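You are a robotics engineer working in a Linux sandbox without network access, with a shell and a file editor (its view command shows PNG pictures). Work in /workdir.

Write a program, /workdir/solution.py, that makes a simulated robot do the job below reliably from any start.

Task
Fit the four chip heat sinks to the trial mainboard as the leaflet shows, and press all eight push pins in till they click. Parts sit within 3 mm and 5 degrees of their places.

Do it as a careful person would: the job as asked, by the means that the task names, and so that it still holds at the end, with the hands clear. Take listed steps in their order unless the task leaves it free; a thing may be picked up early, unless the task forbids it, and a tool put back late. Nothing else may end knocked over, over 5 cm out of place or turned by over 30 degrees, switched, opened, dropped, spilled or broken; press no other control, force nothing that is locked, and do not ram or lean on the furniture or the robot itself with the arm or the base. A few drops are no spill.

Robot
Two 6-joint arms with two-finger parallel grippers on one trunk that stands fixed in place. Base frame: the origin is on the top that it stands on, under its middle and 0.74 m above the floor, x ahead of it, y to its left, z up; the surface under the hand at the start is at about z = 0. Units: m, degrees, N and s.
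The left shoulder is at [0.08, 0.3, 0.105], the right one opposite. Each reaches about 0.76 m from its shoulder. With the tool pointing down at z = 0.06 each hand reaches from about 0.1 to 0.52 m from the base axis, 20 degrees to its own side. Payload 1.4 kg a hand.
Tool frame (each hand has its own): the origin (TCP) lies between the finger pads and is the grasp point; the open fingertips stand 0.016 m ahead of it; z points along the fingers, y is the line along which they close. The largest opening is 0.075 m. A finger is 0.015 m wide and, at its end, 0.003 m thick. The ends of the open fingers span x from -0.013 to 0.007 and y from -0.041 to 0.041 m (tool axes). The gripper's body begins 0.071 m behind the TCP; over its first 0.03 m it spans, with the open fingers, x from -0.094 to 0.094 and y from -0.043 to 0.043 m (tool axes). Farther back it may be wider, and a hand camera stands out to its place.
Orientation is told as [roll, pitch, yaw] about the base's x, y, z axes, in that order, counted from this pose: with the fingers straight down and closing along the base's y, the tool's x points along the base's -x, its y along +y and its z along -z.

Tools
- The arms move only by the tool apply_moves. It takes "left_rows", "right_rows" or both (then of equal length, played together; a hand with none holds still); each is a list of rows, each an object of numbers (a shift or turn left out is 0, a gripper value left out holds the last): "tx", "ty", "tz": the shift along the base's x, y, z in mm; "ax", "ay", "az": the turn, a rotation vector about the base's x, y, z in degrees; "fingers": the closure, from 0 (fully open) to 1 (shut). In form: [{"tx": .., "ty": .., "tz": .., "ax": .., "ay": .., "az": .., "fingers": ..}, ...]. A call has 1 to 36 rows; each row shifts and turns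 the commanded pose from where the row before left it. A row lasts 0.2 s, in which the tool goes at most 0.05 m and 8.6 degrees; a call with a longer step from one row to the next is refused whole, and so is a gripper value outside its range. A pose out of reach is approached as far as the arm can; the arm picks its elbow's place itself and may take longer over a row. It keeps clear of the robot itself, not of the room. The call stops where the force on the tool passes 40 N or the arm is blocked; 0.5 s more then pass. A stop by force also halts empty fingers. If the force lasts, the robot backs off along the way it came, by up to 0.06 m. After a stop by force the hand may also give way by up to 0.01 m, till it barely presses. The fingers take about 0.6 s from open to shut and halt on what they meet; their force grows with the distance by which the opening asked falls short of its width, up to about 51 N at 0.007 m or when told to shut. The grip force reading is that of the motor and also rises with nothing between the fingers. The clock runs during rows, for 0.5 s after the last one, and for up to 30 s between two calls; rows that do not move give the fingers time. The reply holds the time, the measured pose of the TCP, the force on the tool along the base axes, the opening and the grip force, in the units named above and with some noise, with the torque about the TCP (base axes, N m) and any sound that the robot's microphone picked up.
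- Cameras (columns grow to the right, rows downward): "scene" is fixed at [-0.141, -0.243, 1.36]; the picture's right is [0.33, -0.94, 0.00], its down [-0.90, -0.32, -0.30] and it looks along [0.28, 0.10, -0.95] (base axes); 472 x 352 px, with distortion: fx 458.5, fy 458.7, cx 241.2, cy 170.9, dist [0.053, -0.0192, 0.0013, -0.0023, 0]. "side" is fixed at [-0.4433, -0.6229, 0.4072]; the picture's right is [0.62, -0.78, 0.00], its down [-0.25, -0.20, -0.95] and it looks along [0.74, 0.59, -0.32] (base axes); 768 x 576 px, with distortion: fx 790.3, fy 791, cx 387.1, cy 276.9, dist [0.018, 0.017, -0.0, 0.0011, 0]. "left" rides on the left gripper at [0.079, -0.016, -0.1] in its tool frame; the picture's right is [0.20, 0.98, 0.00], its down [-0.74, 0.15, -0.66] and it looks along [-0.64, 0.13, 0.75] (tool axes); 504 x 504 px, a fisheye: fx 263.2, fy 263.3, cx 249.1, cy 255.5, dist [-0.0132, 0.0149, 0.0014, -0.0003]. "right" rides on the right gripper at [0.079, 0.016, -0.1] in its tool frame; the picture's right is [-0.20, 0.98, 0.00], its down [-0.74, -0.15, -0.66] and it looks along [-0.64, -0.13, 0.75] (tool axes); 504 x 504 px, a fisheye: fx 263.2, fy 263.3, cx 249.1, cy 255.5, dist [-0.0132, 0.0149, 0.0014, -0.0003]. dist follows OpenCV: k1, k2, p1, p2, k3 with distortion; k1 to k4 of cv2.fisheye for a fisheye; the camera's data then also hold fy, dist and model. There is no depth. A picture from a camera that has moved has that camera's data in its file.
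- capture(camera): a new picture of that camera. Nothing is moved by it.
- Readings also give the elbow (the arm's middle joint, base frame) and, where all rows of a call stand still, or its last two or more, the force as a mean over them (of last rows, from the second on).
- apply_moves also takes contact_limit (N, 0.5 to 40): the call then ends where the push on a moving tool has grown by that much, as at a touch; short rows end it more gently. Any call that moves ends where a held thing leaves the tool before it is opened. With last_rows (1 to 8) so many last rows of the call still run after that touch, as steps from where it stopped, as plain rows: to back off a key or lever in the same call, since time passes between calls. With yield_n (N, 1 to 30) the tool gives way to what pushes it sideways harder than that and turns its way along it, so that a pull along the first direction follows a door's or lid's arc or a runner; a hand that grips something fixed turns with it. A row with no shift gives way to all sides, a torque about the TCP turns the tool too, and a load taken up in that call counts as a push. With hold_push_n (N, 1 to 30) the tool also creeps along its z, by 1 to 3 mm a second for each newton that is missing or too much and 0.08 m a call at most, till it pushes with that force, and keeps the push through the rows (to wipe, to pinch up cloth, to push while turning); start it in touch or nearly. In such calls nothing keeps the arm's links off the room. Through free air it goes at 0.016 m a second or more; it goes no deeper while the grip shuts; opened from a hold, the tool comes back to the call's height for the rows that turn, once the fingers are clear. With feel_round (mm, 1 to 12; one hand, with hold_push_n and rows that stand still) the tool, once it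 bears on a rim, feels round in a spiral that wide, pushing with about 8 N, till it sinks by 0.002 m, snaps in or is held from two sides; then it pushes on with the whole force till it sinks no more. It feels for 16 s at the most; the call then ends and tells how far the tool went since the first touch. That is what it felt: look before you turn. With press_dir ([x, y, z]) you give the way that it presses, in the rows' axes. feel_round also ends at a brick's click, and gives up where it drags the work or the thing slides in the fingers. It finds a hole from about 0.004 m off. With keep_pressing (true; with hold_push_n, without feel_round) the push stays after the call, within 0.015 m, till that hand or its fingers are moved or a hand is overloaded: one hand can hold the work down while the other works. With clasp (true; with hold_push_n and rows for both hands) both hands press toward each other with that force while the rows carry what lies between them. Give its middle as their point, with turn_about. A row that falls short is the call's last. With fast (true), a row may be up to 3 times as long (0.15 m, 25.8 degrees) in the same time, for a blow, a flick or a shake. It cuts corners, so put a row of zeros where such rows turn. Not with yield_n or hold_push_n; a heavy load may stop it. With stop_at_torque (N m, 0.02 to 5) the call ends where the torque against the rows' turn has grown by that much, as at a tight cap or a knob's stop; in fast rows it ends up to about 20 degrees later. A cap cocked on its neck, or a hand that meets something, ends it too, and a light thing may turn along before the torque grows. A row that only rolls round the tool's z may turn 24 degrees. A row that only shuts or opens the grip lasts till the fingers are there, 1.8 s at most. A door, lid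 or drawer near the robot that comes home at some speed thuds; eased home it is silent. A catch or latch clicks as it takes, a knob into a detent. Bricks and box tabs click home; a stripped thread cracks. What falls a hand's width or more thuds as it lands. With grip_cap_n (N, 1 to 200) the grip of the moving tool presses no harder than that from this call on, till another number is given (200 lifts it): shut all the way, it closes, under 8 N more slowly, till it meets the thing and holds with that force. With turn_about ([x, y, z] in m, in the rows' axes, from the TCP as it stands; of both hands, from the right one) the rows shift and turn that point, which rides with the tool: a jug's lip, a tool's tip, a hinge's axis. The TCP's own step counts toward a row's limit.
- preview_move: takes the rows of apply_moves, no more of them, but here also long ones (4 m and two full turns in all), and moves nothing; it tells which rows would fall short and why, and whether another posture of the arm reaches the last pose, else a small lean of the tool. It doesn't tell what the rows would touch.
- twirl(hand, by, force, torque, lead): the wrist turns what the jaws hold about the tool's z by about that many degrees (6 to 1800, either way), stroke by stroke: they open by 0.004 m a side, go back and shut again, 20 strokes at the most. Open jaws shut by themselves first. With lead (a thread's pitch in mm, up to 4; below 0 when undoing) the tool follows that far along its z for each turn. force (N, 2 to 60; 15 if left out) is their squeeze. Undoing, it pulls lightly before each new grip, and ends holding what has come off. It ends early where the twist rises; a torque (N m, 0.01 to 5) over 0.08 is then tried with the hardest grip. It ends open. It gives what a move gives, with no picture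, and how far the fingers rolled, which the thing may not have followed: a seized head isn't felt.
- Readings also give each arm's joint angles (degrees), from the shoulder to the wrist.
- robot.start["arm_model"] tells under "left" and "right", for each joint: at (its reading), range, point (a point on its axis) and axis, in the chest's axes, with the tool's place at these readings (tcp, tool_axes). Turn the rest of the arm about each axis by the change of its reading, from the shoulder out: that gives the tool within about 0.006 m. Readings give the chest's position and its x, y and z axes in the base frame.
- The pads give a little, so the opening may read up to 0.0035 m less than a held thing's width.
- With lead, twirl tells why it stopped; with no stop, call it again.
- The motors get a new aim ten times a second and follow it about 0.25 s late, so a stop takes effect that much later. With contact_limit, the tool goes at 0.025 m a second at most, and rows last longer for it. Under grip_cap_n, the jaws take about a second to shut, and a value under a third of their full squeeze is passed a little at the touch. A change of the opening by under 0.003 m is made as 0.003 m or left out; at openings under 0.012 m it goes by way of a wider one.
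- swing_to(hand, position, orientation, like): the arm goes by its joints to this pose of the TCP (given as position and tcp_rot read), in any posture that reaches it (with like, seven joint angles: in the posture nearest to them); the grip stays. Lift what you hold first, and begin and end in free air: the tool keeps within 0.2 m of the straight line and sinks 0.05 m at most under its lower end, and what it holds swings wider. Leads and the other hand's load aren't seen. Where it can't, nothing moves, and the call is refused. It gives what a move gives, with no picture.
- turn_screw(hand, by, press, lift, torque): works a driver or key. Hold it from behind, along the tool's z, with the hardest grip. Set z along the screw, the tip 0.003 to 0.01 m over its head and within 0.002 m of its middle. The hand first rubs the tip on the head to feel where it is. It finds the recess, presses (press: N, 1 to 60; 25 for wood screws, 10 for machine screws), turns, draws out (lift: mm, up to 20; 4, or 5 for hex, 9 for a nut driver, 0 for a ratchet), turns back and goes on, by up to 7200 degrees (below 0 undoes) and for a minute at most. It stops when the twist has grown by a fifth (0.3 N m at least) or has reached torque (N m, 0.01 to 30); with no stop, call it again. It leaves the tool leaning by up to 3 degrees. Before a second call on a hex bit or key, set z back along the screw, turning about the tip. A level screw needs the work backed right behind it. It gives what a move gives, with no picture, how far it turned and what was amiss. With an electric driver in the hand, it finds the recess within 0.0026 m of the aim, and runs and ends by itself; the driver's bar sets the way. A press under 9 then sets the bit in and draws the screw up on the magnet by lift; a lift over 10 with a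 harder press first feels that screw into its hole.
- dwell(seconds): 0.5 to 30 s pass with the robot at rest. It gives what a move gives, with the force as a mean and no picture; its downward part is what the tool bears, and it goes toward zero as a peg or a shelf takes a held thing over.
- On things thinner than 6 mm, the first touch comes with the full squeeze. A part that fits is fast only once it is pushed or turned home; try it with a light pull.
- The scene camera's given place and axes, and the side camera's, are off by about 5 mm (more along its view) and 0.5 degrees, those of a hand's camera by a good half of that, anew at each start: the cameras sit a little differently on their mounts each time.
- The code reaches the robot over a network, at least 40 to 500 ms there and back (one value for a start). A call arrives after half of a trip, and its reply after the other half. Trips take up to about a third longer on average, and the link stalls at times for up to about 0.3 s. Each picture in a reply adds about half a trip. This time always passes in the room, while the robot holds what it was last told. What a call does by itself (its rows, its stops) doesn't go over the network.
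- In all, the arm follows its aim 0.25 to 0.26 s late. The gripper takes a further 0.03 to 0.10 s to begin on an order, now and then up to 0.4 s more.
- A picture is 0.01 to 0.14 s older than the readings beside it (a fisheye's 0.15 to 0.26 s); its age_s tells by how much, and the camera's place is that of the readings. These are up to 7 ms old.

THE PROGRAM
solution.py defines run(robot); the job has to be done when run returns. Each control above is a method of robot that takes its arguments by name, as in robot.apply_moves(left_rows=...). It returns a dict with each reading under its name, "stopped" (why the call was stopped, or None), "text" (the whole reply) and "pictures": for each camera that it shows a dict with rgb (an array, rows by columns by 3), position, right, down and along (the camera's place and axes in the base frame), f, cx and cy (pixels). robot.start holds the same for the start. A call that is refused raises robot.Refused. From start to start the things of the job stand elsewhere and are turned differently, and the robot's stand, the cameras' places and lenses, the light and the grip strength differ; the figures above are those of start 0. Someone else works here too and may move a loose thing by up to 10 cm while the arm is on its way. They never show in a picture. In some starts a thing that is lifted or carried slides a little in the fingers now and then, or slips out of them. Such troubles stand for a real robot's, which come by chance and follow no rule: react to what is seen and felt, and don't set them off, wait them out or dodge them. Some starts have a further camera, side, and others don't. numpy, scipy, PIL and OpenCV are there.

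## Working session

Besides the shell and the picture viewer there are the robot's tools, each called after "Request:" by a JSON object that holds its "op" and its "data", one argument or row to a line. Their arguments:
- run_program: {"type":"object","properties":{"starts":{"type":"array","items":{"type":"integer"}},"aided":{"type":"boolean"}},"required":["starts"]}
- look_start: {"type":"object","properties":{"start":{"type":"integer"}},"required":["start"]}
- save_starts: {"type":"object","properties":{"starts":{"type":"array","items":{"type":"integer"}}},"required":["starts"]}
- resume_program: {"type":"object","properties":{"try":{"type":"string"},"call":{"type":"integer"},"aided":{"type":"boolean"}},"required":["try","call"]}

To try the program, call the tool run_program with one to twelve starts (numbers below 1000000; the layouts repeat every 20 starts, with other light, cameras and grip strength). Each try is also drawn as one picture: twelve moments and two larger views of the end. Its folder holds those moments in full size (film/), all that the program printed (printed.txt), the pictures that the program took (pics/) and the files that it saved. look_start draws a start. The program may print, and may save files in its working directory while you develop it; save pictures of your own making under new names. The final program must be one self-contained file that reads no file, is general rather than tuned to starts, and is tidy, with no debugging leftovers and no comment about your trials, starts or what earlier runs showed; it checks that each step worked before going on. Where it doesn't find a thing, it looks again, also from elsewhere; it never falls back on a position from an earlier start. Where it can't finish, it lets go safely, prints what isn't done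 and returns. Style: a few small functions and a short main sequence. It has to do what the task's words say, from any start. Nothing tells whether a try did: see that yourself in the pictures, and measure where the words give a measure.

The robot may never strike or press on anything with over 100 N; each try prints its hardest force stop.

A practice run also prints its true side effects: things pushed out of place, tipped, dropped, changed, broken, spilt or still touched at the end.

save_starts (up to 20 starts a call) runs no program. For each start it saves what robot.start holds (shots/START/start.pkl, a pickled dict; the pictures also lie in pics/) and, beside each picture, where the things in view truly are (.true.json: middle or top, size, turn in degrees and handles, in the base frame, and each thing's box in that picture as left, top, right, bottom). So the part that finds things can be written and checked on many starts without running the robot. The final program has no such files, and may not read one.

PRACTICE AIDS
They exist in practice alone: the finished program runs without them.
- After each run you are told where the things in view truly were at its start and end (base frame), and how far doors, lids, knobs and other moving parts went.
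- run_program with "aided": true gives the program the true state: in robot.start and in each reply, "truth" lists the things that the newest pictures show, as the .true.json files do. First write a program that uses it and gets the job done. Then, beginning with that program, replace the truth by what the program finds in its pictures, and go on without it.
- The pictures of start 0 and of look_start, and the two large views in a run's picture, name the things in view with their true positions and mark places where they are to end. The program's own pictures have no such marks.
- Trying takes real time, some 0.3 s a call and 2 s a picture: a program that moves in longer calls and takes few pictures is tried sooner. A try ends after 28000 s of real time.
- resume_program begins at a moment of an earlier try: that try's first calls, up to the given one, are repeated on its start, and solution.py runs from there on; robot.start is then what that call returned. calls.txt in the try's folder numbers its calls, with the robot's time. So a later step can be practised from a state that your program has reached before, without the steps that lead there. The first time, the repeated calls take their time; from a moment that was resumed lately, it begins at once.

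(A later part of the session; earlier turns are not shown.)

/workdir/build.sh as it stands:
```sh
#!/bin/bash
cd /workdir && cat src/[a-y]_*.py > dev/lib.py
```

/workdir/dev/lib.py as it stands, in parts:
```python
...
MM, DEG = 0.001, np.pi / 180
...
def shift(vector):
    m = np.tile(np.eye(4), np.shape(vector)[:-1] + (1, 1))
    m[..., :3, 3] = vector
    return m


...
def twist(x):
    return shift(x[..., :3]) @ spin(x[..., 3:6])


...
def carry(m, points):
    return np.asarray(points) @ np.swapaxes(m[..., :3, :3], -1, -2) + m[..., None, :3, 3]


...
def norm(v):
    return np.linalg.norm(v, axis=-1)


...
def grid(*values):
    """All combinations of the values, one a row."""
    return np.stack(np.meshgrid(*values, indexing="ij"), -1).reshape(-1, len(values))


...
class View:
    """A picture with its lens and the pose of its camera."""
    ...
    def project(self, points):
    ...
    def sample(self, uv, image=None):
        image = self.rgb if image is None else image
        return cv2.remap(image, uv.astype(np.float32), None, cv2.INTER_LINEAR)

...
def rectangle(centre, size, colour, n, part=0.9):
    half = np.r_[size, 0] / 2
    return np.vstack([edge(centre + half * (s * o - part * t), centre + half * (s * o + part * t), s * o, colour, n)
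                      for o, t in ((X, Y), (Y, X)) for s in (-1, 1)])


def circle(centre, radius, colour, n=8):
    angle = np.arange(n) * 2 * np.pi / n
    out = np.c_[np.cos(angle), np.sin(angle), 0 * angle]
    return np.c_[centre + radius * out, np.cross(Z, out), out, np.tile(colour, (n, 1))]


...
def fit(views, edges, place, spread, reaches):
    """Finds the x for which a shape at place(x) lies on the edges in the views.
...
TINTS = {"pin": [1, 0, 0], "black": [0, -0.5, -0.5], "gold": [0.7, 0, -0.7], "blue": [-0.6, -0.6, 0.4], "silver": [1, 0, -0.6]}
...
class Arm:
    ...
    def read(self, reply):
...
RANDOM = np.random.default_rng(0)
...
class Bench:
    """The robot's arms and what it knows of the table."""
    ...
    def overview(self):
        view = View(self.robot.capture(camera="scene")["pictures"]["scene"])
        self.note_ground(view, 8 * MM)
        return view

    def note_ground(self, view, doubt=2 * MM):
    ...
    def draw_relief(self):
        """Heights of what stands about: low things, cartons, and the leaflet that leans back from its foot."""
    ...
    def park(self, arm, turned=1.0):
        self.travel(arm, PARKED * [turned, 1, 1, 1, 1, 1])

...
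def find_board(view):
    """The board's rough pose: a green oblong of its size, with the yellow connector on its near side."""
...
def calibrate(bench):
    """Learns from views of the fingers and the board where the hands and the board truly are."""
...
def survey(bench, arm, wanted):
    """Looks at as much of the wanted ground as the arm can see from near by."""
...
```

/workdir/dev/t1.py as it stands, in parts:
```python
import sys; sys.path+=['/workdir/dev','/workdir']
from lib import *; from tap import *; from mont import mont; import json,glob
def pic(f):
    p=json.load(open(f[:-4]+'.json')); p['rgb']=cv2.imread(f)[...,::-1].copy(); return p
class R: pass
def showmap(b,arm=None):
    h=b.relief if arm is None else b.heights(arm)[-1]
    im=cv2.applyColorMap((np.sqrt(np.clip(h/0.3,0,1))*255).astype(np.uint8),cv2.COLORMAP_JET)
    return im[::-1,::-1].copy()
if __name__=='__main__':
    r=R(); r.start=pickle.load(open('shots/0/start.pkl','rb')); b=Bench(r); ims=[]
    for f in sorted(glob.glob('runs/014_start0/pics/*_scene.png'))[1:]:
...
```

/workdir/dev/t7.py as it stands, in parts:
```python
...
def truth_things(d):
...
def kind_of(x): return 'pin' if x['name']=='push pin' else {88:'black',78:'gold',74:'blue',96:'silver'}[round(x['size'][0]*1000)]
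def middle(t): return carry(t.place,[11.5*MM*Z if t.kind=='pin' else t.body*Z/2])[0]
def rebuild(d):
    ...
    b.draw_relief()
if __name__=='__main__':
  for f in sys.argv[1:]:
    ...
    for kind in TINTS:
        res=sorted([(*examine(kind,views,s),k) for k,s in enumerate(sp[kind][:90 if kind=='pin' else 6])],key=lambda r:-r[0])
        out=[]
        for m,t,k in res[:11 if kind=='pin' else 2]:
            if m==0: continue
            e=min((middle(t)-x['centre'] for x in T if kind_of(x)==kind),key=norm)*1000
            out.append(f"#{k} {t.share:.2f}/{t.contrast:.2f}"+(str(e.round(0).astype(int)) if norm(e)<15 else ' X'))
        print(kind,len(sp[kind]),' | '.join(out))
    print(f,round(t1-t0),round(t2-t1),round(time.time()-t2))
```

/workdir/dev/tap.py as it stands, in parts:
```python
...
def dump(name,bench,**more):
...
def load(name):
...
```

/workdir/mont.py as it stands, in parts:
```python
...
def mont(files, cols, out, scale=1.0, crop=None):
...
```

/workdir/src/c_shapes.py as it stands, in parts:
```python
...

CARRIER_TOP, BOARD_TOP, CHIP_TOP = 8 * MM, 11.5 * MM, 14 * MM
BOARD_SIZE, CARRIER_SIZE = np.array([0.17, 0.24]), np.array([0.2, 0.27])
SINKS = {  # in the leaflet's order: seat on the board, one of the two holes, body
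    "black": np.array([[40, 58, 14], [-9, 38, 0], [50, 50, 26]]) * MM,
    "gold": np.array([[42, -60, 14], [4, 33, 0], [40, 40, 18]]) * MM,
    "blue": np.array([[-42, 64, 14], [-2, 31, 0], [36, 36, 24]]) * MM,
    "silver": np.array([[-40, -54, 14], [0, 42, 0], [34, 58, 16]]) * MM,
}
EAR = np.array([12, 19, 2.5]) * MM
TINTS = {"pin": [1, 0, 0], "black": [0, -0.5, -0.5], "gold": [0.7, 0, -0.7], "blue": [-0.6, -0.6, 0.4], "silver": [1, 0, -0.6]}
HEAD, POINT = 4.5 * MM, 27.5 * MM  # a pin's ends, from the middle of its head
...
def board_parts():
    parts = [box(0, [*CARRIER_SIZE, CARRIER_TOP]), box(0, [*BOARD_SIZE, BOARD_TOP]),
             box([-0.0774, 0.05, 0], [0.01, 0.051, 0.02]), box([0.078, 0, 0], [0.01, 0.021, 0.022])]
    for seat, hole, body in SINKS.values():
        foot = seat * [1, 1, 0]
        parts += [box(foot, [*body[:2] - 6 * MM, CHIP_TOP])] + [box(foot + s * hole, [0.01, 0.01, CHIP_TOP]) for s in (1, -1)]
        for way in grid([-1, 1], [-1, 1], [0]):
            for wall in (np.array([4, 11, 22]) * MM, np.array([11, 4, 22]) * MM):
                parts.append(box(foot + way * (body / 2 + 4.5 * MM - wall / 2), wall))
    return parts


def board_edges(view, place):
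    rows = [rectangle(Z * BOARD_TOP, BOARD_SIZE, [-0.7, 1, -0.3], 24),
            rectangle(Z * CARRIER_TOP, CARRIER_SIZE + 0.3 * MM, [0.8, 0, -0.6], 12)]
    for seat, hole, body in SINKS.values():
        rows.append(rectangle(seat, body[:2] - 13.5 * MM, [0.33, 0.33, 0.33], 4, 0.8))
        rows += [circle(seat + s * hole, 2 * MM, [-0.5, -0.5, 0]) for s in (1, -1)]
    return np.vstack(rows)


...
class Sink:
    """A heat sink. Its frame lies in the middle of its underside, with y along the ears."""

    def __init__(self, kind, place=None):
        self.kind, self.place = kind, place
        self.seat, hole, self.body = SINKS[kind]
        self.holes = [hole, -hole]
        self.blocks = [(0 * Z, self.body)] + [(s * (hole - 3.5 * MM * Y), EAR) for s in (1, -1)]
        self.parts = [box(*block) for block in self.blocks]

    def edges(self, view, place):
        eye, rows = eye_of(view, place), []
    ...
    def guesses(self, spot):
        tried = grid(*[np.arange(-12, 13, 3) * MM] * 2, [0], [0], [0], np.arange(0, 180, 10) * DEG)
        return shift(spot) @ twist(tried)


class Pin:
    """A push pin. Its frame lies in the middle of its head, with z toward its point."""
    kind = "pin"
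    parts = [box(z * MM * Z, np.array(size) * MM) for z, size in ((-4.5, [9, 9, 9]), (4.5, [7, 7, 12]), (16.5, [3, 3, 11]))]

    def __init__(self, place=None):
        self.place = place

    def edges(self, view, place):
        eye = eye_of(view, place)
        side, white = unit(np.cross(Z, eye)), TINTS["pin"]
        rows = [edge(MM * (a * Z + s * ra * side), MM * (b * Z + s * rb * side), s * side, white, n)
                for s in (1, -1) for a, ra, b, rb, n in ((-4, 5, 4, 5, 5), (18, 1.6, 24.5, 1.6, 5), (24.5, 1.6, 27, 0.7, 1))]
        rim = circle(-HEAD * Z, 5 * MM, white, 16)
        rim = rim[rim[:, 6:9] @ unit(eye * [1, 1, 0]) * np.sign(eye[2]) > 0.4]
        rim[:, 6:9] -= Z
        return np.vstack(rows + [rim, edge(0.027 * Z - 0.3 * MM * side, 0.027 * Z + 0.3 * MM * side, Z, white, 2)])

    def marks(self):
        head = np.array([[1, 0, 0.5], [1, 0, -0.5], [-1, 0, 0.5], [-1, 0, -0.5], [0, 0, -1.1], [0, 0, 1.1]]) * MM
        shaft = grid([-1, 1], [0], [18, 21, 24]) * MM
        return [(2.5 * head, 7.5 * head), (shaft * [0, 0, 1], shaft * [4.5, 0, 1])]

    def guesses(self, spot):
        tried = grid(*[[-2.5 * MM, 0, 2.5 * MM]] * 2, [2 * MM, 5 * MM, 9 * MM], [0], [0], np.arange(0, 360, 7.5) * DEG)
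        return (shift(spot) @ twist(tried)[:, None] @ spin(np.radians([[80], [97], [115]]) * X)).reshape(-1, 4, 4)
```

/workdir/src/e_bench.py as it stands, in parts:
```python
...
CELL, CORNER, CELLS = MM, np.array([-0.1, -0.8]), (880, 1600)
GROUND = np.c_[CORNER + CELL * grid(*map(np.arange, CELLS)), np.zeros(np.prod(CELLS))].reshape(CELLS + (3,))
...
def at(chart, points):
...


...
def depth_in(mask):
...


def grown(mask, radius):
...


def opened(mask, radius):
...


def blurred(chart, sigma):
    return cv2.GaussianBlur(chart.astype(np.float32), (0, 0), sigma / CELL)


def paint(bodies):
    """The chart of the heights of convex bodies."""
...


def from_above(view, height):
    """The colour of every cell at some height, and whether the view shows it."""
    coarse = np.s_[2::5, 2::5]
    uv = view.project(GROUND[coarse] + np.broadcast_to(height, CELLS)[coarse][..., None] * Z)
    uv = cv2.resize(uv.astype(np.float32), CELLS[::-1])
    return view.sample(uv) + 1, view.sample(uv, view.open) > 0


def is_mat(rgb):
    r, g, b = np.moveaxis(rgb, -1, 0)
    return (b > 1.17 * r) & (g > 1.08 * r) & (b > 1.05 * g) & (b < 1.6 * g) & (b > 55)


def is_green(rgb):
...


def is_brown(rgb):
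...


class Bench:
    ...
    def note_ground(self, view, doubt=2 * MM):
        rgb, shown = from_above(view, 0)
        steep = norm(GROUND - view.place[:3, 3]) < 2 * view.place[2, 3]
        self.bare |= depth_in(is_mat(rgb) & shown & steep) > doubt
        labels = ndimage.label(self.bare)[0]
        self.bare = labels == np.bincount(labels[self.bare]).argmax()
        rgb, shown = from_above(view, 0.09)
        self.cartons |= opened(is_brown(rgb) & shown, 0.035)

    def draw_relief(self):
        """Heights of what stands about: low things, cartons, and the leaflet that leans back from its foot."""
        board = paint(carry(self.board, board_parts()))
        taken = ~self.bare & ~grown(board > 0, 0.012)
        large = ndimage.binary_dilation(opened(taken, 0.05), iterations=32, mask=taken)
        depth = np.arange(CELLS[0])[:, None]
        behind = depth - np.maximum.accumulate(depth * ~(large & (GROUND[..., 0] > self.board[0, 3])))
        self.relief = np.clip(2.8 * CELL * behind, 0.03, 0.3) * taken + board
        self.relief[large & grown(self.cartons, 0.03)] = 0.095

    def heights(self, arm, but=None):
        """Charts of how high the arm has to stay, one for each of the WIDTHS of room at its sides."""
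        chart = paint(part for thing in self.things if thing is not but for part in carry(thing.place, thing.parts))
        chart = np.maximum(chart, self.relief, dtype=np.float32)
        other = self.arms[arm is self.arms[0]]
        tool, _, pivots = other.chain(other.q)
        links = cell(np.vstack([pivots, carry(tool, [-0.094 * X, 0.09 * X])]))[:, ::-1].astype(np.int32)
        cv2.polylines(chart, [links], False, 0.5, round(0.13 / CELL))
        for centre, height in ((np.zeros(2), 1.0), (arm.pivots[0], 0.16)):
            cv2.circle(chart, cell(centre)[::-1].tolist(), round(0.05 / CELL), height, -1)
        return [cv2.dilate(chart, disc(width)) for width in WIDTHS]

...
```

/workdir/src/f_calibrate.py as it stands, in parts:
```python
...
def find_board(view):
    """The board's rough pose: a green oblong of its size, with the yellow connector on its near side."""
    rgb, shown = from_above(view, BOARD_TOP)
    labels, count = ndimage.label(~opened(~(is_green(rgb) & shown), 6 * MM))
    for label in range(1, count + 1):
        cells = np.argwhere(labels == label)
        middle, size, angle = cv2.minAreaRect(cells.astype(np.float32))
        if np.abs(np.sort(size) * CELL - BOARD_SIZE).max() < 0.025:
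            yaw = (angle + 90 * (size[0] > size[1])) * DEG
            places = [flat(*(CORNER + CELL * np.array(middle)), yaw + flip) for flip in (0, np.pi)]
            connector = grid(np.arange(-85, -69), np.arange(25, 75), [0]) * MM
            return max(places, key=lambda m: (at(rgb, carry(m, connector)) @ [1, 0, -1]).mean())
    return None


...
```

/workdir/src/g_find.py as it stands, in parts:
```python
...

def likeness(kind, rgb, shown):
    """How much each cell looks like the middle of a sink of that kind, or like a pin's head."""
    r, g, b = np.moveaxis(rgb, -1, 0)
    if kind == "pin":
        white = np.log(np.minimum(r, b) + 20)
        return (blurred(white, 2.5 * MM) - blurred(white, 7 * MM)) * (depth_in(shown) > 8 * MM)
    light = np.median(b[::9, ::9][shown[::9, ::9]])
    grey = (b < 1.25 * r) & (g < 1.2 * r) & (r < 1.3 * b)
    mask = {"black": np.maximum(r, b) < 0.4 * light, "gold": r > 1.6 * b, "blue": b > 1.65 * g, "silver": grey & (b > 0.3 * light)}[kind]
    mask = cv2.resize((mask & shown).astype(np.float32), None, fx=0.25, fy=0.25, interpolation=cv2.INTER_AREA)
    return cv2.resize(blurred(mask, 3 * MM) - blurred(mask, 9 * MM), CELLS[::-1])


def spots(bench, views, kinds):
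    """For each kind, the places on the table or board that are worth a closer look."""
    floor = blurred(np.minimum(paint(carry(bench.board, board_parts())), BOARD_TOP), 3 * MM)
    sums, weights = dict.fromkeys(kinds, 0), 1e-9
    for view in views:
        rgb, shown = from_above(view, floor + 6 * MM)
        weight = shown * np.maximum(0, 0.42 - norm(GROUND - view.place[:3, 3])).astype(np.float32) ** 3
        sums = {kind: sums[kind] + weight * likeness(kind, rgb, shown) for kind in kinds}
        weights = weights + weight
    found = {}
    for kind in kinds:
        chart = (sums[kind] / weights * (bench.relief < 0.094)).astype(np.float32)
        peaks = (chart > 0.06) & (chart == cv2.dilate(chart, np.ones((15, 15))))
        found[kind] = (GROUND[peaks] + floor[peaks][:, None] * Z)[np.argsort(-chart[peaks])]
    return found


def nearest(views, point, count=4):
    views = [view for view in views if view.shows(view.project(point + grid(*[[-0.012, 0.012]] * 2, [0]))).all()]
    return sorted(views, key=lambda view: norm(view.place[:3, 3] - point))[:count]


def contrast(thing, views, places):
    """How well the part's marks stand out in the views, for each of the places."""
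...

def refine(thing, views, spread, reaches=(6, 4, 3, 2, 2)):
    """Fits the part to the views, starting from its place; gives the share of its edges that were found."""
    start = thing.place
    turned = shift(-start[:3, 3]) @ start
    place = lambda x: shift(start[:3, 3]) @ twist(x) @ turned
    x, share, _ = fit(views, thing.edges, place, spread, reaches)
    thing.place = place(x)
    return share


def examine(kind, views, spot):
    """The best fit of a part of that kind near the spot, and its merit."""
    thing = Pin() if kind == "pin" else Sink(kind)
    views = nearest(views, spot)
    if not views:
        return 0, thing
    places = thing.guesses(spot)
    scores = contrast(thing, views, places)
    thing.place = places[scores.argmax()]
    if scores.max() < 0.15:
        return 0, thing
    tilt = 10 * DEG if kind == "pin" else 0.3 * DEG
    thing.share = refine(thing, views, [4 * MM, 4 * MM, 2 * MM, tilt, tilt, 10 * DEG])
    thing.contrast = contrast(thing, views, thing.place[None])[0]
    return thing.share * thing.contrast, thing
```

View /workdir/tmp/a.png

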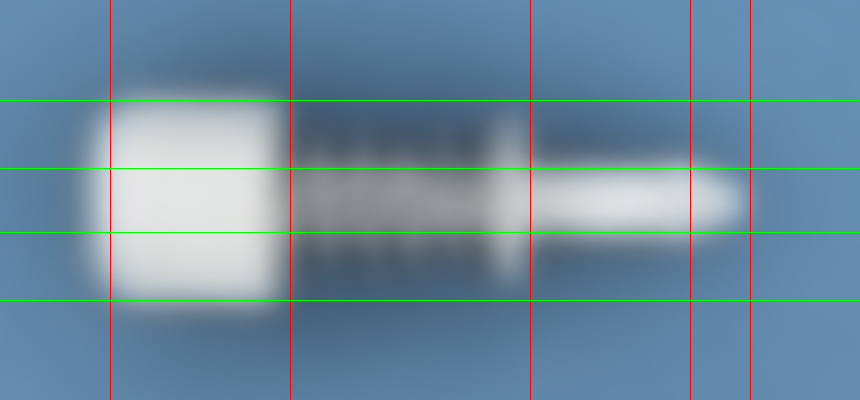

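```bash
cd /workdir && python - <<'E'
def sub(f,*pairs):
    s=open(f).read()
    for a,b in pairs:
        assert a in s,(f,a)
        s=s.replace(a,b)
    open(f,'w').write(s)
open('dev/sub.py','w').write('''def sub(f,*pairs):
    f='/workdir/src/'+f if '/' not in f else f
    s=open(f).read()
    for a,b in pairs:
        assert a in s,(f,a)
        s=s.replace(a,b)
    open(f,'w').write(s)
def span(f,a,b,new):
    f='/workdir/src/'+f if '/' not in f else f
    s=open(f).read(); i=s.index(a); j=s.index(b,i+1) if b else len(s)
    open(f,'w').write(s[:i]+new+s[j:])
''')
import sys; sys.path.append('dev'); from sub import *
sub('c_shapes.py',("8 * MM, 11.5 * MM, 14 * MM","7.1 * MM, 10.6 * MM, 13.2 * MM"),(", 14], [",", 0], ["),
 ("        self.seat, hole, self.body = SINKS[kind]\n","        seat, hole, self.body = SINKS[kind]\n        self.seat = shift(seat + CHIP_TOP * Z)\n"),
 ("    for seat, hole, body in SINKS.values():\n        foot = seat * [1, 1, 0]\n","    for foot, hole, body in SINKS.values():\n"),
 ("        rows.append(rectangle(seat, body","        seat = seat + CHIP_TOP * Z\n        rows.append(rectangle(seat, body"))
span('e_bench.py',"def from_above","def is_mat",'''def from_above(view, height):
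    """The colour of every cell at some height, and its distance from the camera (9 where it is hidden)."""
    coarse = np.s_[2::5, 2::5]
    points = GROUND[coarse] + np.broadcast_to(height, CELLS)[coarse][..., None] * Z
    uv, distance = (cv2.resize(chart.astype(np.float32), CELLS[::-1])
                    for chart in (view.project(points), norm(points - view.place[:3, 3])))
    return view.sample(uv) + 1, np.where(view.sample(uv, view.open), distance, 9)


''')
sub('e_bench.py',('''        rgb, shown = from_above(view, 0)
        steep = norm(GROUND - view.place[:3, 3]) < 2 * view.place[2, 3]
        self.bare |= depth_in(is_mat(rgb) & shown & steep) > doubt
''','''        rgb, distance = from_above(view, 0)
        self.bare |= depth_in(is_mat(rgb) & (distance < 2 * view.place[2, 3])) > doubt
'''),('''        labels = ndimage.label(self.bare)[0]
        self.bare = labels == np.bincount(labels[self.bare]).argmax()
        rgb, shown = from_above(view, 0.09)
        self.cartons |= opened(is_brown(rgb) & shown, 0.035)
''','''        rgb, distance = from_above(view, 0.09)
        self.cartons |= opened(is_brown(rgb) & (distance < 2), 0.035)
'''),('''        taken = ~self.bare & ~grown(board > 0, 0.012)
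''','''        labels = ndimage.label(self.bare)[0]
        known = grown(board > 0, 0.012) | grown(paint(self.bodies()) > 0, 0.007)
        taken = opened((labels != np.bincount(labels[self.bare]).argmax()) & ~known, 0.004)
'''),('''    def heights(self, arm, but=None):''','''    def bodies(self, but=None):
        return [part for thing in self.things if thing is not but for part in carry(thing.place, thing.parts)]

    def heights(self, arm, but=None):'''),('''        chart = paint(part for thing in self.things if thing is not but for part in carry(thing.place, thing.parts))
        chart = np.maximum(chart, self.relief, dtype=np.float32)
''','''        chart = np.maximum(paint(self.bodies(but)), self.relief, dtype=np.float32)
'''))
sub('f_calibrate.py',("rgb, shown = from_above(view, BOARD_TOP)","rgb, distance = from_above(view, BOARD_TOP)"),("~(is_green(rgb) & shown)","~is_green(rgb) | (distance > 2)"))
span('g_find.py',"def likeness","def nearest",'''def likeness(kind, rgb, shown):
    """How much each cell looks like the middle of a sink of that kind, or like a pin's head."""
    r, g, b = np.moveaxis(rgb, -1, 0)
    if kind == "pin":
        white = np.log(np.minimum(r, b) + 20)
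        return (blurred(white, 1.25) - blurred(white, 3.5)) * (depth_in(shown) > 4 * CELL)
    light = np.median(b[shown])
    mask = shown & {"black": np.maximum(r, b) < 0.4 * light, "gold": r > 1.6 * b, "blue": b > 1.65 * g,
                    "silver": (np.ptp([r, g, b], axis=0) < 0.2 * b) & (b > 0.3 * light)}[kind]
    return blurred(mask, 6) - blurred(mask, 18)


def spots(bench, views, kinds):
    """For each kind, the places on the table or board that are worth a closer look, the best first."""
    floor = blurred(np.minimum(paint(carry(bench.board, board_parts())), BOARD_TOP), 3)
    sums, weights, half = dict.fromkeys(kinds, 0), 1e-9, np.s_[::2, ::2]
    for view in views:
        rgb, distance = (chart[half] for chart in from_above(view, floor + 6 * MM))
        weight = np.maximum(0, 0.42 - distance) ** 3
        sums = {kind: sums[kind] + weight * likeness(kind, rgb, distance < 1) for kind in kinds}
        weights = weights + weight
    ground, found = GROUND[half] + floor[half][..., None] * Z, {}
    for kind in kinds:
        chart = (sums[kind] / weights * (bench.relief[half] < 0.094)).astype(np.float32)
        peaks = (chart > 0.06) & (chart == cv2.dilate(chart, np.ones((7, 7))))
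        found[kind] = ground[peaks][np.argsort(-chart[peaks])]
    return found


''')
sub('e_bench.py',("def blurred(chart, sigma):\n    return cv2.GaussianBlur(chart.astype(np.float32), (0, 0), sigma / CELL)","def blurred(chart, cells):\n    return cv2.GaussianBlur(chart.astype(np.float32), (0, 0), cells)"))
span('g_find.py',"def examine",None,'''def examine(kind, views, spot):
    """The best fit of a part of that kind near the spot; its merit tells how sure that is."""
    thing, views = Pin() if kind == "pin" else Sink(kind), nearest(views, spot)
    places = thing.guesses(spot)
    scores = contrast(thing, views, places) if views else np.zeros(1)
    thing.place, thing.merit = places[scores.argmax()], 0
    if scores.max() > (0.4 if kind == "pin" else 0.15):
        refine(thing, views, [4 * MM, 4 * MM, 2 * MM, thing.tilt, thing.tilt, 10 * DEG])
        place, merits = thing.place, []
        for view in views[:3]:
            merits.append(refine(thing, [view], [MM, MM, MM, thing.tilt / 4, thing.tilt / 4, 2 * DEG], (3, 2))
                          * contrast(thing, [view], thing.place[None])[0])
            thing.place = place
        thing.merit = np.mean(sorted(merits)[-2:])
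    return thing


''')
sub('c_shapes.py',('''with y along the ears."""
''','''with y along the ears."""
    tilt = 0.3 * DEG
'''),('    kind = "pin"\n','    kind, tilt = "pin", 10 * DEG\n'))
sub('/workdir/dev/t7.py',("res=sorted([(*examine(kind,views,s),k) for k,s in enumerate(sp[kind][:90 if kind=='pin' else 6])],key=lambda r:-r[0])","res=sorted([(t.merit,t,k) for k,s in enumerate(sp[kind][:90 if kind=='pin' else 6]) for t in [examine(kind,views,s)]],key=lambda r:-r[0])"),
 ('''f"#{k} {t.share:.2f}/{t.contrast:.2f}"+(str(e.round(0).astype(int)) if norm(e)<15 else ' X')''','''f"#{k} {m:.2f}"+('' if norm(e)<15 else f' X{(t.place[2,3]-at(b.relief,t.place[:3,3]))*1000:.0f}')'''),("print(kind,len(sp[kind]),' | '.join(out))","print(kind,len(sp[kind]),' | '.join(out),end='\\n' if kind=='pin' else ';  ')"))
E
./build.sh; python dev/t7.py runs/017_start{0,6,8,10,12}/survey.pkl
```

```text
pin 418 #12 0.94 | #13 0.93 | #5 0.93 | #0 0.93 | #27 0.92 | #11 0.89 | #17 0.86 | #15 0.81 | #1 0.43 X-0 | #7 0.42 X-2 | #6 0.40 X-2
black 20 #0 0.51 | #1 0.10 X-30;  gold 24 #0 0.74 | #5 0.08 X2;  blue 1 #0 0.54;  silver 115 #2 0.59 | #3 0.59;  runs/017_start0/survey.pkl 9 10 11
pin 414 #8 0.94 | #12 0.93 | #7 0.92 | #10 0.89 | #16 0.89 | #3 0.89 | #15 0.89 | #65 0.53 | #4 0.48 X-1 | #13 0.48 X2 | #1 0.47 X2
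black 44 #1 0.57 | #5 0.05 X-33;  gold 17 #0 0.77 | #4 0.07 X6;  blue 1 #0 0.48;  silver 103 #1 0.50 | #4 0.09 X-0;  runs/017_start6/survey.pkl 9 10 16
pin 343 #3 0.96 | #6 0.95 | #18 0.94 | #15 0.94 | #4 0.93 | #11 0.93 | #0 0.86 | #13 0.84 | #12 0.48 X-0 | #9 0.46 X1 | #7 0.45 X1
black 30 #0 0.55 | #1 0.10 X-27;  gold 20 #0 0.67 | #2 0.06 X2;  blue 1 #0 0.51;  silver 91 #1 0.26 | #4 0.06 X-33;  runs/017_start8/survey.pkl 8 8 11
pin 382 #12 0.96 | #13 0.94 | #0 0.93 | #10 0.91 | #4 0.89 | #17 0.86 | #2 0.78 | #3 0.47 X0 | #8 0.46 X0 | #16 0.41 X8 | #5 0.41 X0
black 35 #0 0.62 | #2 0.11 X-30;  gold 19 #0 0.78 | #2 0.06 X-93;  blue 1 #0 0.50;  silver 101 #0 0.07 X-30 | #5 0.07 X-1;  runs/017_start10/survey.pkl 6 7 9
pin 393 #20 0.96 | #10 0.92 | #15 0.92 | #11 0.91 | #19 0.90 | #6 0.90 | #1 0.90 | #0 0.89 | #88 0.62 X3 | #12 0.50 X1 | #5 0.50 X-2
black 44 #1 0.74 | #0 0.73;  gold 9 #0 0.75 | #2 0.09 X2;  blue 1 #0 0.40;  silver 86 #1 0.43 | #2 0.43;  runs/017_start12/survey.pkl 8 10 11
```

```bash
cd /workdir && cat >> dev/t1.py <<'E'
def overlay(t,v,size=70,zoom=4,place=None):
    place=t.place if place is None else place
    c=v.project(carry(place,[0.011*Z]))[0].round()
    im=cv2.resize(cv2.getRectSubPix(v.lens['rgb'],(size+1,size+1),tuple(map(float,c)))[...,::-1],None,fx=zoom,fy=zoom,interpolation=cv2.INTER_CUBIC)
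    for p in v.project(carry(place,t.edges(v,place)[:,:3])): cv2.circle(im,tuple(((p-c+size/2+0.5)*zoom-0.5).round().astype(int).tolist()),1,(0,0,255),-1)
    return im
E
python - <<'E'
s=open('/workdir/dev/t1.py').read(); i=s.index("if __name__"); j=s.index("def overlay"); open('/workdir/dev/t1.py','w').write(s[:i]+s[j:])
E
cat > tmp/s.py <<'E'
import sys; sys.path+=['/workdir/dev','/workdir']
from t7 import *
ims=[]
for s,kind,z in ((6,'pin',0.005),(10,'pin',0.008),(10,'silver',None),(8,'silver',None)):
    d=load(f'runs/017_start{s}/survey.pkl'); b=d['bench']; views=d['cal']+d['sv']; T=truth_things(d); rebuild(d)
    x=[x for x in T if kind_of(x)==kind and z in (None,x['centre'][2])][0]; sp=spots(b,views,[kind])[kind]
    ks=np.flatnonzero(norm((sp-x['centre'])[:,:2])<0.025); ts=[examine(kind,views,sp[k]) for k in ks]; print(x,ks,[round(t.merit,2) for t in ts])
    t=max(ts,key=lambda t:t.merit); print(middle(t),np.arcsin(-t.place[2,2])/DEG)
    vs=nearest(views,t.place[:3,3]); ims+=[overlay(t,v,*((70,4) if kind=='pin' else (140,2))) for v in vs]+[np.zeros((5,5,3),np.uint8)]*(4-len(vs))
mont(ims,4,'tmp/a.png')
E
python tmp/s.py
```

```text
{'name': 'push pin', 'centre': [0.357, 0.075, 0.005], 'size': [0.01, 0.01, 0.032], 'yaw': 41.0, 'tilt': 75, 'foot_top_z': [-0.004, 0.014]} [ 8 52] [np.float64(0.94), np.float64(0.16)]
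[0.36 0.07 0.01] 14.452146424658244
{'name': 'push pin', 'centre': [0.467, 0.011, 0.008], 'size': [0.01, 0.01, 0.032], 'yaw': -13.0, 'tilt': 62, 'foot_top_z': [-0.004, 0.02]} [ 16 197] [np.float64(0.41), np.float64(0.32)]
[0.44 0.01 0.02] -10.046554268883048
{'name': 'chip heat sink', 'centre': [0.19, 0.039, 0.008], 'size': [0.096, 0.034, 0.016], 'yaw': -50.0, 'tilt': 0, 'foot_top_z': [0.0, 0.016]} [6 8] [np.float64(0.46), np.float64(0.46)]
[0.18 0.04 0.01] -89.96343547697691
{'name': 'chip heat sink', 'centre': [0.343, 0.242, 0.008], 'size': [0.096, 0.034, 0.016], 'yaw': -135.0, 'tilt': 0, 'foot_top_z': [0.0, 0.016]} [1] [np.float64(0.26)]
[0.34 0.24 0.01] -89.21748069208132
```

View /workdir/tmp/a.png

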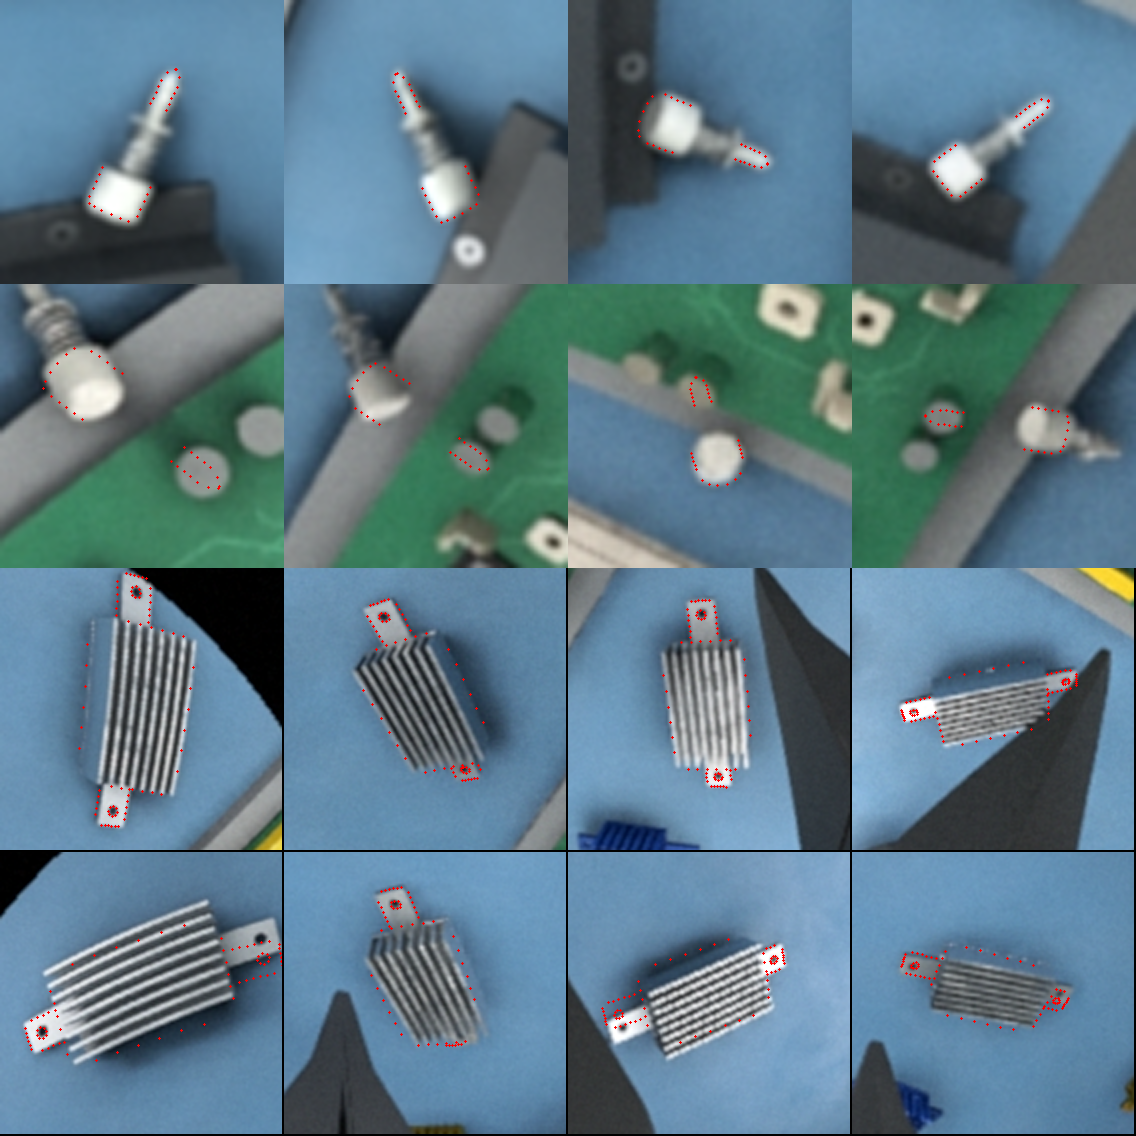

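```bash
cd /workdir && python - <<'E'
import sys; sys.path.append('dev'); from sub import *
sub('c_shapes.py',('"pin": [1, 0, 0]','"pin": [1.3, -0.35, -0.35]'),
('''        shaft = grid([-1, 1], [0], [18, 21, 24]) * MM
        return [(2.5 * head, 7.5 * head), (shaft * [0, 0, 1], shaft * [4.5, 0, 1])]''','''        shaft = grid([-1, 1], [0], [8, 12, 15.5, 19, 22, 25]) * MM
        return [(2.5 * head, 7.5 * head), (shaft * [0, 0, 1], shaft * [5.5, 0, 1])]'''),
("np.arange(-12, 13, 3) * MM] * 2, [0], [0], [0], np.arange(0, 180, 10)","np.arange(-12, 13, 4) * MM] * 2, [0], [0], [0], np.arange(0, 180, 7.5)"),
("grid(*[[-2.5 * MM, 0, 2.5 * MM]] * 2, [2 * MM, 5 * MM, 9 * MM], [0], [0], np.arange(0, 360, 7.5) * DEG)","grid(*[[-1.5 * MM, 1.5 * MM]] * 2, [4 * MM, 8 * MM], [0], [0], np.arange(0, 360, 7.5) * DEG)"),
("    tilt = 0.3 * DEG\n","    play = np.r_[4 * MM, 4 * MM, 2 * MM, np.radians([0.3, 0.3, 8])]\n"),
('    kind, tilt = "pin", 10 * DEG\n','    kind, play = "pin", np.r_[[3 * MM] * 3, [10 * DEG] * 3]\n'))
span('g_find.py',"def refine",None,'''def nudged(place, x):
    """The pose shifted, and turned about its own origin, by x along the base's axes."""
    return shift(place[..., :3, 3]) @ twist(x) @ shift(-place[..., :3, 3]) @ place


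def refine(thing, views, spread, reaches=(4, 3, 2, 2)):
    """Fits the part to the views, starting from its place; gives the share of its edges that were found."""
    start = thing.place
    x, share, _ = fit(views, thing.edges, lambda x: nudged(start, x), spread, reaches)
    thing.place = nudged(start, x)
    return share


def search(thing, views, places, play):
    """Puts the part at the best of the places, after trying more of them round the better ones."""
    for size in (0.5, 0.2):
        best = places[np.argsort(-contrast(thing, views, places))[:20]]
        places = np.vstack([best, nudged(best.repeat(30, 0), RANDOM.normal(0, size * play, (30 * len(best), 6)))])
    scores = contrast(thing, views, places)
    thing.place = places[scores.argmax()]
    return scores.max()


def examine(kind, views, spot):
    """The best fit of a part of that kind near the spot; its merit tells how sure that is."""
    thing, views = Pin() if kind == "pin" else Sink(kind), nearest(views, spot)
    thing.merit = 0
    if views and search(thing, views, thing.guesses(spot), thing.play) > 0.8 * thing.sure:
        refine(thing, views, thing.play)
        place, merits = thing.place, []
        for view in views[:3]:
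            merits.append(refine(thing, [view], thing.play / 4, (3, 2)) * contrast(thing, [view], thing.place[None])[0])
            thing.place = place
        thing.merit = np.mean(sorted(merits)[-2:])
    return thing


''')
sub('c_shapes.py',("    play = np.r_[4","    sure, play = 0.25, np.r_[4"),('kind, play = "pin", ','kind, sure, play = "pin", 0.55, '))
sub('/workdir/dev/t7.py',("else 6])","else 12])"),("[:11 if kind=='pin' else 2]","[:11 if kind=='pin' else 3]"))
E
./build.sh; python dev/t7.py runs/017_start{0,6,8,10,12}/survey.pkl
```

```text
pin 418 #12 0.91 | #0 0.89 | #5 0.89 | #13 0.88 | #27 0.87 | #11 0.85 | #15 0.75 | #17 0.72 | #9 0.41 X-0 | #84 0.38 X4 | #20 0.34 X3
black 20 #0 0.51 | #2 0.11 X-31 | #1 0.08 X-30;  gold 24 #0 0.74 | #5 0.08 X6 | #6 0.06 X-93;  blue 1 #0 0.54;  silver 115 #3 0.59 | #2 0.59 | #9 0.15 X-2;  runs/017_start0/survey.pkl 8 8 15
pin 414 #8 0.91 | #12 0.89 | #7 0.89 | #16 0.86 | #10 0.85 | #15 0.85 | #3 0.84 | #65 0.52 | #13 0.43 X1 | #0 0.39 X1 | #9 0.39 X0
black 44 #1 0.56 | #3 0.12 X-30 | #6 0.09 X-33;  gold 17 #0 0.77 | #4 0.11 X6 | #1 0.07 X-92;  blue 1 #0 0.48;  silver 103 #1 0.49 | #4 0.10 X0 | #3 0.07 X-33;  runs/017_start6/survey.pkl 8 10 10
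pin 343 #3 0.91 | #0 0.90 | #6 0.90 | #4 0.90 | #18 0.90 | #11 0.88 | #15 0.88 | #13 0.80 | #10 0.40 | #1 0.37 X0 | #12 0.37 X0
black 30 #0 0.56 | #1 0.10 X-27 | #9 0.06 X7;  gold 20 #0 0.67 | #2 0.09 X6 | #7 0.07 X-94;  blue 1 #0 0.52;  silver 91 #1 0.53 | #7 0.09 X-5 | #11 0.07 X-30;  runs/017_start8/survey.pkl 7 7 11
pin 382 #12 0.91 | #13 0.89 | #10 0.89 | #0 0.87 | #4 0.86 | #17 0.85 | #2 0.80 | #16 0.63 | #11 0.38 X1 | #14 0.35 X1 | #6 0.34 X1
black 35 #0 0.61 | #7 0.12 X-30 | #1 0.08 X-28;  gold 19 #0 0.78 | #10 0.06 X-89 | #2 0.06 X-93;  blue 1 #0 0.49;  silver 101 #6 0.46 | #8 0.45 | #5 0.11 X-1;  runs/017_start10/survey.pkl 6 7 12
pin 393 #20 0.90 | #19 0.89 | #15 0.88 | #6 0.87 | #1 0.87 | #11 0.87 | #10 0.84 | #0 0.82 | #88 0.62 X3 | #8 0.47 X-0 | #7 0.46 X2
black 44 #1 0.73 | #0 0.73 | #9 0.11 X-33;  gold 9 #0 0.74 | #7 0.07 X-91 | #2 0.06 X0;  blue 1 #0 0.39;  silver 86 #6 0.51 | #1 0.43 | #2 0.43;  runs/017_start12/survey.pkl 7 10 11
```

```bash
cd /workdir && cat >> src/g_find.py <<'E'
def find_things(bench, views):
    """Adds what the views show of the parts that are still missing."""
    for kind, places in spots(bench, views, bench.missing()).items():
        found = [examine(kind, views, spot) for spot in places[:90 if kind == "pin" else 12]]
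        for thing in sorted(found, key=lambda thing: -thing.merit):
            apart = all(norm((thing.place - other.place)[:2, 3]) > 7 * MM for other in bench.things)
            if thing.merit > thing.sure and apart and kind in bench.missing():
                bench.things.append(thing)
    bench.draw_relief()


E
python - <<'E'
import sys; sys.path.append('dev'); from sub import *
sub('e_bench.py',("    def bodies(self, but=None):",'''    def missing(self):
        kinds = [thing.kind for thing in self.things]
        return [kind for kind in TINTS if kinds.count(kind) < (8 if kind == "pin" else 1)]

    def bodies(self, but=None):'''))
E
./build.sh; cat > solution.py <<'E'
import sys; sys.path.insert(0,'/workdir/dev')
from lib import *; from tap import *
def run(robot):
    robot=Tap(robot); b=Bench(robot); scenes=[View(robot.start['pictures']['scene'])]
    for a in b.arms: b.park(a,0.3)
    scenes.append(b.overview())
    for a in b.arms: b.park(a)
    scenes.append(b.overview()); b.board=b.rough_board=find_board(scenes[-1])
    b.draw_relief()
    cal=calibrate(b)
    for v in cal: b.note_ground(v)
    b.draw_relief()
    sv=[]
    for a in b.arms:
        w=grid(np.arange(0.04,0.6,0.03),np.arange(-0.66,0.67,0.03),[0])
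        w=w[(w[:,1]*a.side>-0.02)&(at(b.relief,w)<0.09)&(norm(w[:,:2]-a.pivots[0,:2])>0.09)]
        sv+=survey(b,a,w); b.park(a)
    for v in sv: b.note_ground(v)
    b.draw_relief(); find_things(b,cal+sv)
    print(len(sv),'views',robot.n,'calls',round(time.time()-robot.t0),'s cpu',round(time.process_time()),b.missing(),np.array([t.merit for t in b.things]))
    dump('survey.pkl',b,scenes=scenes,cal=cal,sv=sv,truth=robot.truth)
E
cp solution.py dev/stage1.py
```

```text
(no output)
```

Request:
{"op": "run_program", "data": {
  "starts": [0,3,7],
  "aided": true
}}

```text
start 0: the program ran to its end; ended at 270 s after 117 calls; force stops 0; side effects: none; picture: runs/018_start0/film.png
truly, at the start (base frame, m): chip heat sink middle [0.396, 0.153, 0.013], turned 8.0 degrees; chip heat sink middle [0.203, 0.183, 0.009], turned -162.0 degrees; chip heat sink middle [0.372, 0.257, 0.012], turned -73.0 degrees; chip heat sink middle [0.184, 0.016, 0.008], turned 129.0 degrees; push pin middle [0.3, -0.411, 0.004], turned 80.0 degrees; push pin middle [0.268, -0.121, 0.011], turned -170.0 degrees; push pin middle [0.173, -0.417, 0.004], turned 114.0 degrees; push pin middle [0.219, -0.079, 0.004], turned -164.0 degrees; push pin middle [0.452, -0.029, 0.011], turned -84.0 degrees; push pin middle [0.479, -0.202, 0.004], turned -40.0 degrees; push pin middle [0.272, -0.221, 0.004], turned -63.0 degrees; push pin middle [0.157, -0.091, 0.004], turned -47.0 degrees; carton middle [0.48, 0.475, 0.045], turned 0.0 degrees; carton middle [0.48, -0.555, 0.045], turned 0.0 degrees; trial mainboard leaflet middle [0.607, 0.068, 0.133], turned -95.0 degrees; carton middle [0.48, 0.705, 0.045], turned 0.0 degrees
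truly, at the end (base frame, m): chip heat sink middle [0.396, 0.153, 0.013], turned 8.0 degrees; chip heat sink middle [0.274, 0.149, 0.009], turned -161.0 degrees; chip heat sink middle [0.372, 0.257, 0.012], turned -73.0 degrees; chip heat sink middle [0.184, 0.016, 0.008], turned 129.0 degrees; push pin middle [0.3, -0.411, 0.004], turned 80.0 degrees; push pin middle [0.268, -0.121, 0.011], turned -170.0 degrees; push pin middle [0.173, -0.417, 0.004], turned 114.0 degrees; push pin middle [0.219, -0.079, 0.004], turned -164.0 degrees; push pin middle [0.452, -0.029, 0.011], turned -84.0 degrees; push pin middle [0.479, -0.202, 0.004], turned -40.0 degrees; push pin middle [0.157, -0.091, 0.004], turned -47.0 degrees; carton middle [0.48, -0.555, 0.045], turned 0.0 degrees; carton middle [0.48, 0.475, 0.045], turned 0.0 degrees; carton middle [0.48, 0.705, 0.045], turned 0.0 degrees; fin pack middle [0.285, 0.925, 0.01], turned -90.0 degrees
fingers 0.9296296296296296
rms 0.5956350630628022
fingers 0.9277777777777778
rms 0.7767637352566708
22 views 117 calls 164 s cpu 59 [] [0.93 0.91 0.9  0.9  0.9  0.85 0.74 0.73 0.65 0.4  0.56 0.55]

start 3: the program crashed; ended at 62 s after 36 calls; force stops 0; side effects: none; picture: runs/018_start3/film.png
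truly, at the start (base frame, m): chip heat sink middle [0.152, -0.056, 0.013], turned 92.0 degrees; chip heat sink middle [0.329, 0.072, 0.009], turned 19.0 degrees; chip heat sink middle [0.31, 0.209, 0.012], turned -163.0 degrees; chip heat sink middle [0.172, 0.107, 0.008], turned 49.0 degrees; push pin middle [0.145, -0.315, 0.004], turned -17.0 degrees; push pin middle [0.341, -0.267, 0.004], turned 100.0 degrees; push pin middle [0.439, -0.276, 0.004], turned 4.0 degrees; push pin middle [0.343, -0.11, 0.015], turned -36.0 degrees; push pin middle [0.359, -0.325, 0.004], turned -175.0 degrees; push pin middle [0.132, -0.198, 0.004], turned -152.0 degrees; push pin middle [0.165, -0.409, 0.004], turned -67.0 degrees; push pin middle [0.16, -0.242, 0.004], turned -105.0 degrees; carton middle [0.43, 0.425, 0.045], turned 0.0 degrees; trial mainboard leaflet middle [0.576, -0.072, 0.133], turned -92.0 degrees; carton middle [0.43, -0.605, 0.045], turned 0.0 degrees; carton middle [0.43, 0.655, 0.045], turned 0.0 degrees
truly, at the end (base frame, m): chip heat sink middle [0.152, -0.056, 0.013], turned 92.0 degrees; chip heat sink middle [0.329, 0.072, 0.009], turned 19.0 degrees; chip heat sink middle [0.31, 0.209, 0.012], turned -163.0 degrees; chip heat sink middle [0.172, 0.107, 0.008], turned 49.0 degrees; push pin middle [0.145, -0.315, 0.004], turned -17.0 degrees; push pin middle [0.341, -0.267, 0.004], turned 100.0 degrees; push pin middle [0.439, -0.276, 0.004], turned 4.0 degrees; push pin middle [0.343, -0.11, 0.015], turned -36.0 degrees; push pin middle [0.359, -0.325, 0.004], turned -175.0 degrees; push pin middle [0.132, -0.198, 0.004], turned -152.0 degrees; push pin middle [0.165, -0.409, 0.004], turned -67.0 degrees; push pin middle [0.16, -0.242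, 0.004], turned -105.0 degrees; carton middle [0.43, -0.605, 0.045], turned 0.0 degrees; trial mainboard leaflet middle [0.576, -0.072, 0.133], turned -92.0 degrees
Traceback (most recent call last):
  File "solution.py", line 10, in run
    cal=calibrate(b)
  File "/workdir/dev/lib.py", line 770, in calibrate
    own = board_views(bench, arm, 10)
  File "/workdir/dev/lib.py", line 762, in board_views
    bench.park(arm)
    ~~~~~~~~~~^^^^^
  File "/workdir/dev/lib.py", line 667, in park
    self.travel(arm, PARKED * [turned, 1, 1, 1, 1, 1])
    ~~~~~~~~~~~^^^^^^^^^^^^^^^^^^^^^^^^^^^^^^^^^^^^^^^
  File "/workdir/dev/lib.py", line 662, in travel
    raise Trouble(f"the {arm.hand} arm finds no free way")
lib.Trouble: the left arm finds no free way

start 7: the program ran to its end; ended at 261 s after 119 calls; force stops 0; side effects: none; picture: runs/018_start7/film.png
truly, at the start (base frame, m): chip heat sink middle [0.372, 0.296, 0.013], turned 70.0 degrees; chip heat sink middle [0.273, 0.45, 0.009], turned 172.0 degrees; chip heat sink middle [0.17, 0.261, 0.012], turned 58.0 degrees; chip heat sink middle [0.292, 0.318, 0.008], turned 79.0 degrees; push pin middle [0.403, 0.094, 0.011], turned 161.0 degrees; push pin middle [0.171, 0.152, 0.004], turned 125.0 degrees; push pin middle [0.149, -0.248, 0.004], turned -107.0 degrees; push pin middle [0.324, -0.044, 0.007], turned -114.0 degrees; push pin middle [0.361, -0.285, 0.004], turned -43.0 degrees; push pin middle [0.147, -0.076, 0.004], turned -88.0 degrees; push pin middle [0.387, -0.143, 0.004], turned -127.0 degrees; push pin middle [0.114, -0.146, 0.004], turned -133.0 degrees; carton middle [0.43, -0.405, 0.045], turned 0.0 degrees; trial mainboard leaflet middle [0.55, 0.062, 0.133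], turned -87.0 degrees; carton middle [0.43, 0.625, 0.045], turned 0.0 degrees
truly, at the end (base frame, m): chip heat sink middle [0.372, 0.296, 0.013], turned 70.0 degrees; chip heat sink middle [0.273, 0.45, 0.009], turned 172.0 degrees; chip heat sink middle [0.17, 0.261, 0.012], turned 58.0 degrees; chip heat sink middle [0.292, 0.318, 0.008], turned 79.0 degrees; push pin middle [0.403, 0.094, 0.011], turned 161.0 degrees; push pin middle [0.171, 0.152, 0.004], turned 125.0 degrees; push pin middle [0.149, -0.248, 0.004], turned -107.0 degrees; push pin middle [0.324, -0.044, 0.007], turned -114.0 degrees; push pin middle [0.361, -0.285, 0.004], turned -43.0 degrees; push pin middle [0.147, -0.076, 0.004], turned -88.0 degrees; push pin middle [0.387, -0.143, 0.004], turned -127.0 degrees; push pin middle [0.114, -0.146, 0.004], turned -133.0 degrees; carton middle [0.43, 0.625, 0.045], turned 0.0 degrees; carton middle [0.43, -0.405, 0.045], turned 0.0 degrees; carton middle [0.43, 0.855, 0.045], turned 0.0 degrees
fingers 0.9203703703703704
rms 0.6243461020322874
fingers 0.9425925925925925
rms 0.6577086156317971
22 views 119 calls 171 s cpu 63 [] [0.9  0.86 0.85 0.84 0.84 0.8  0.79 0.78 0.72 0.77 0.4  0.53]
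```

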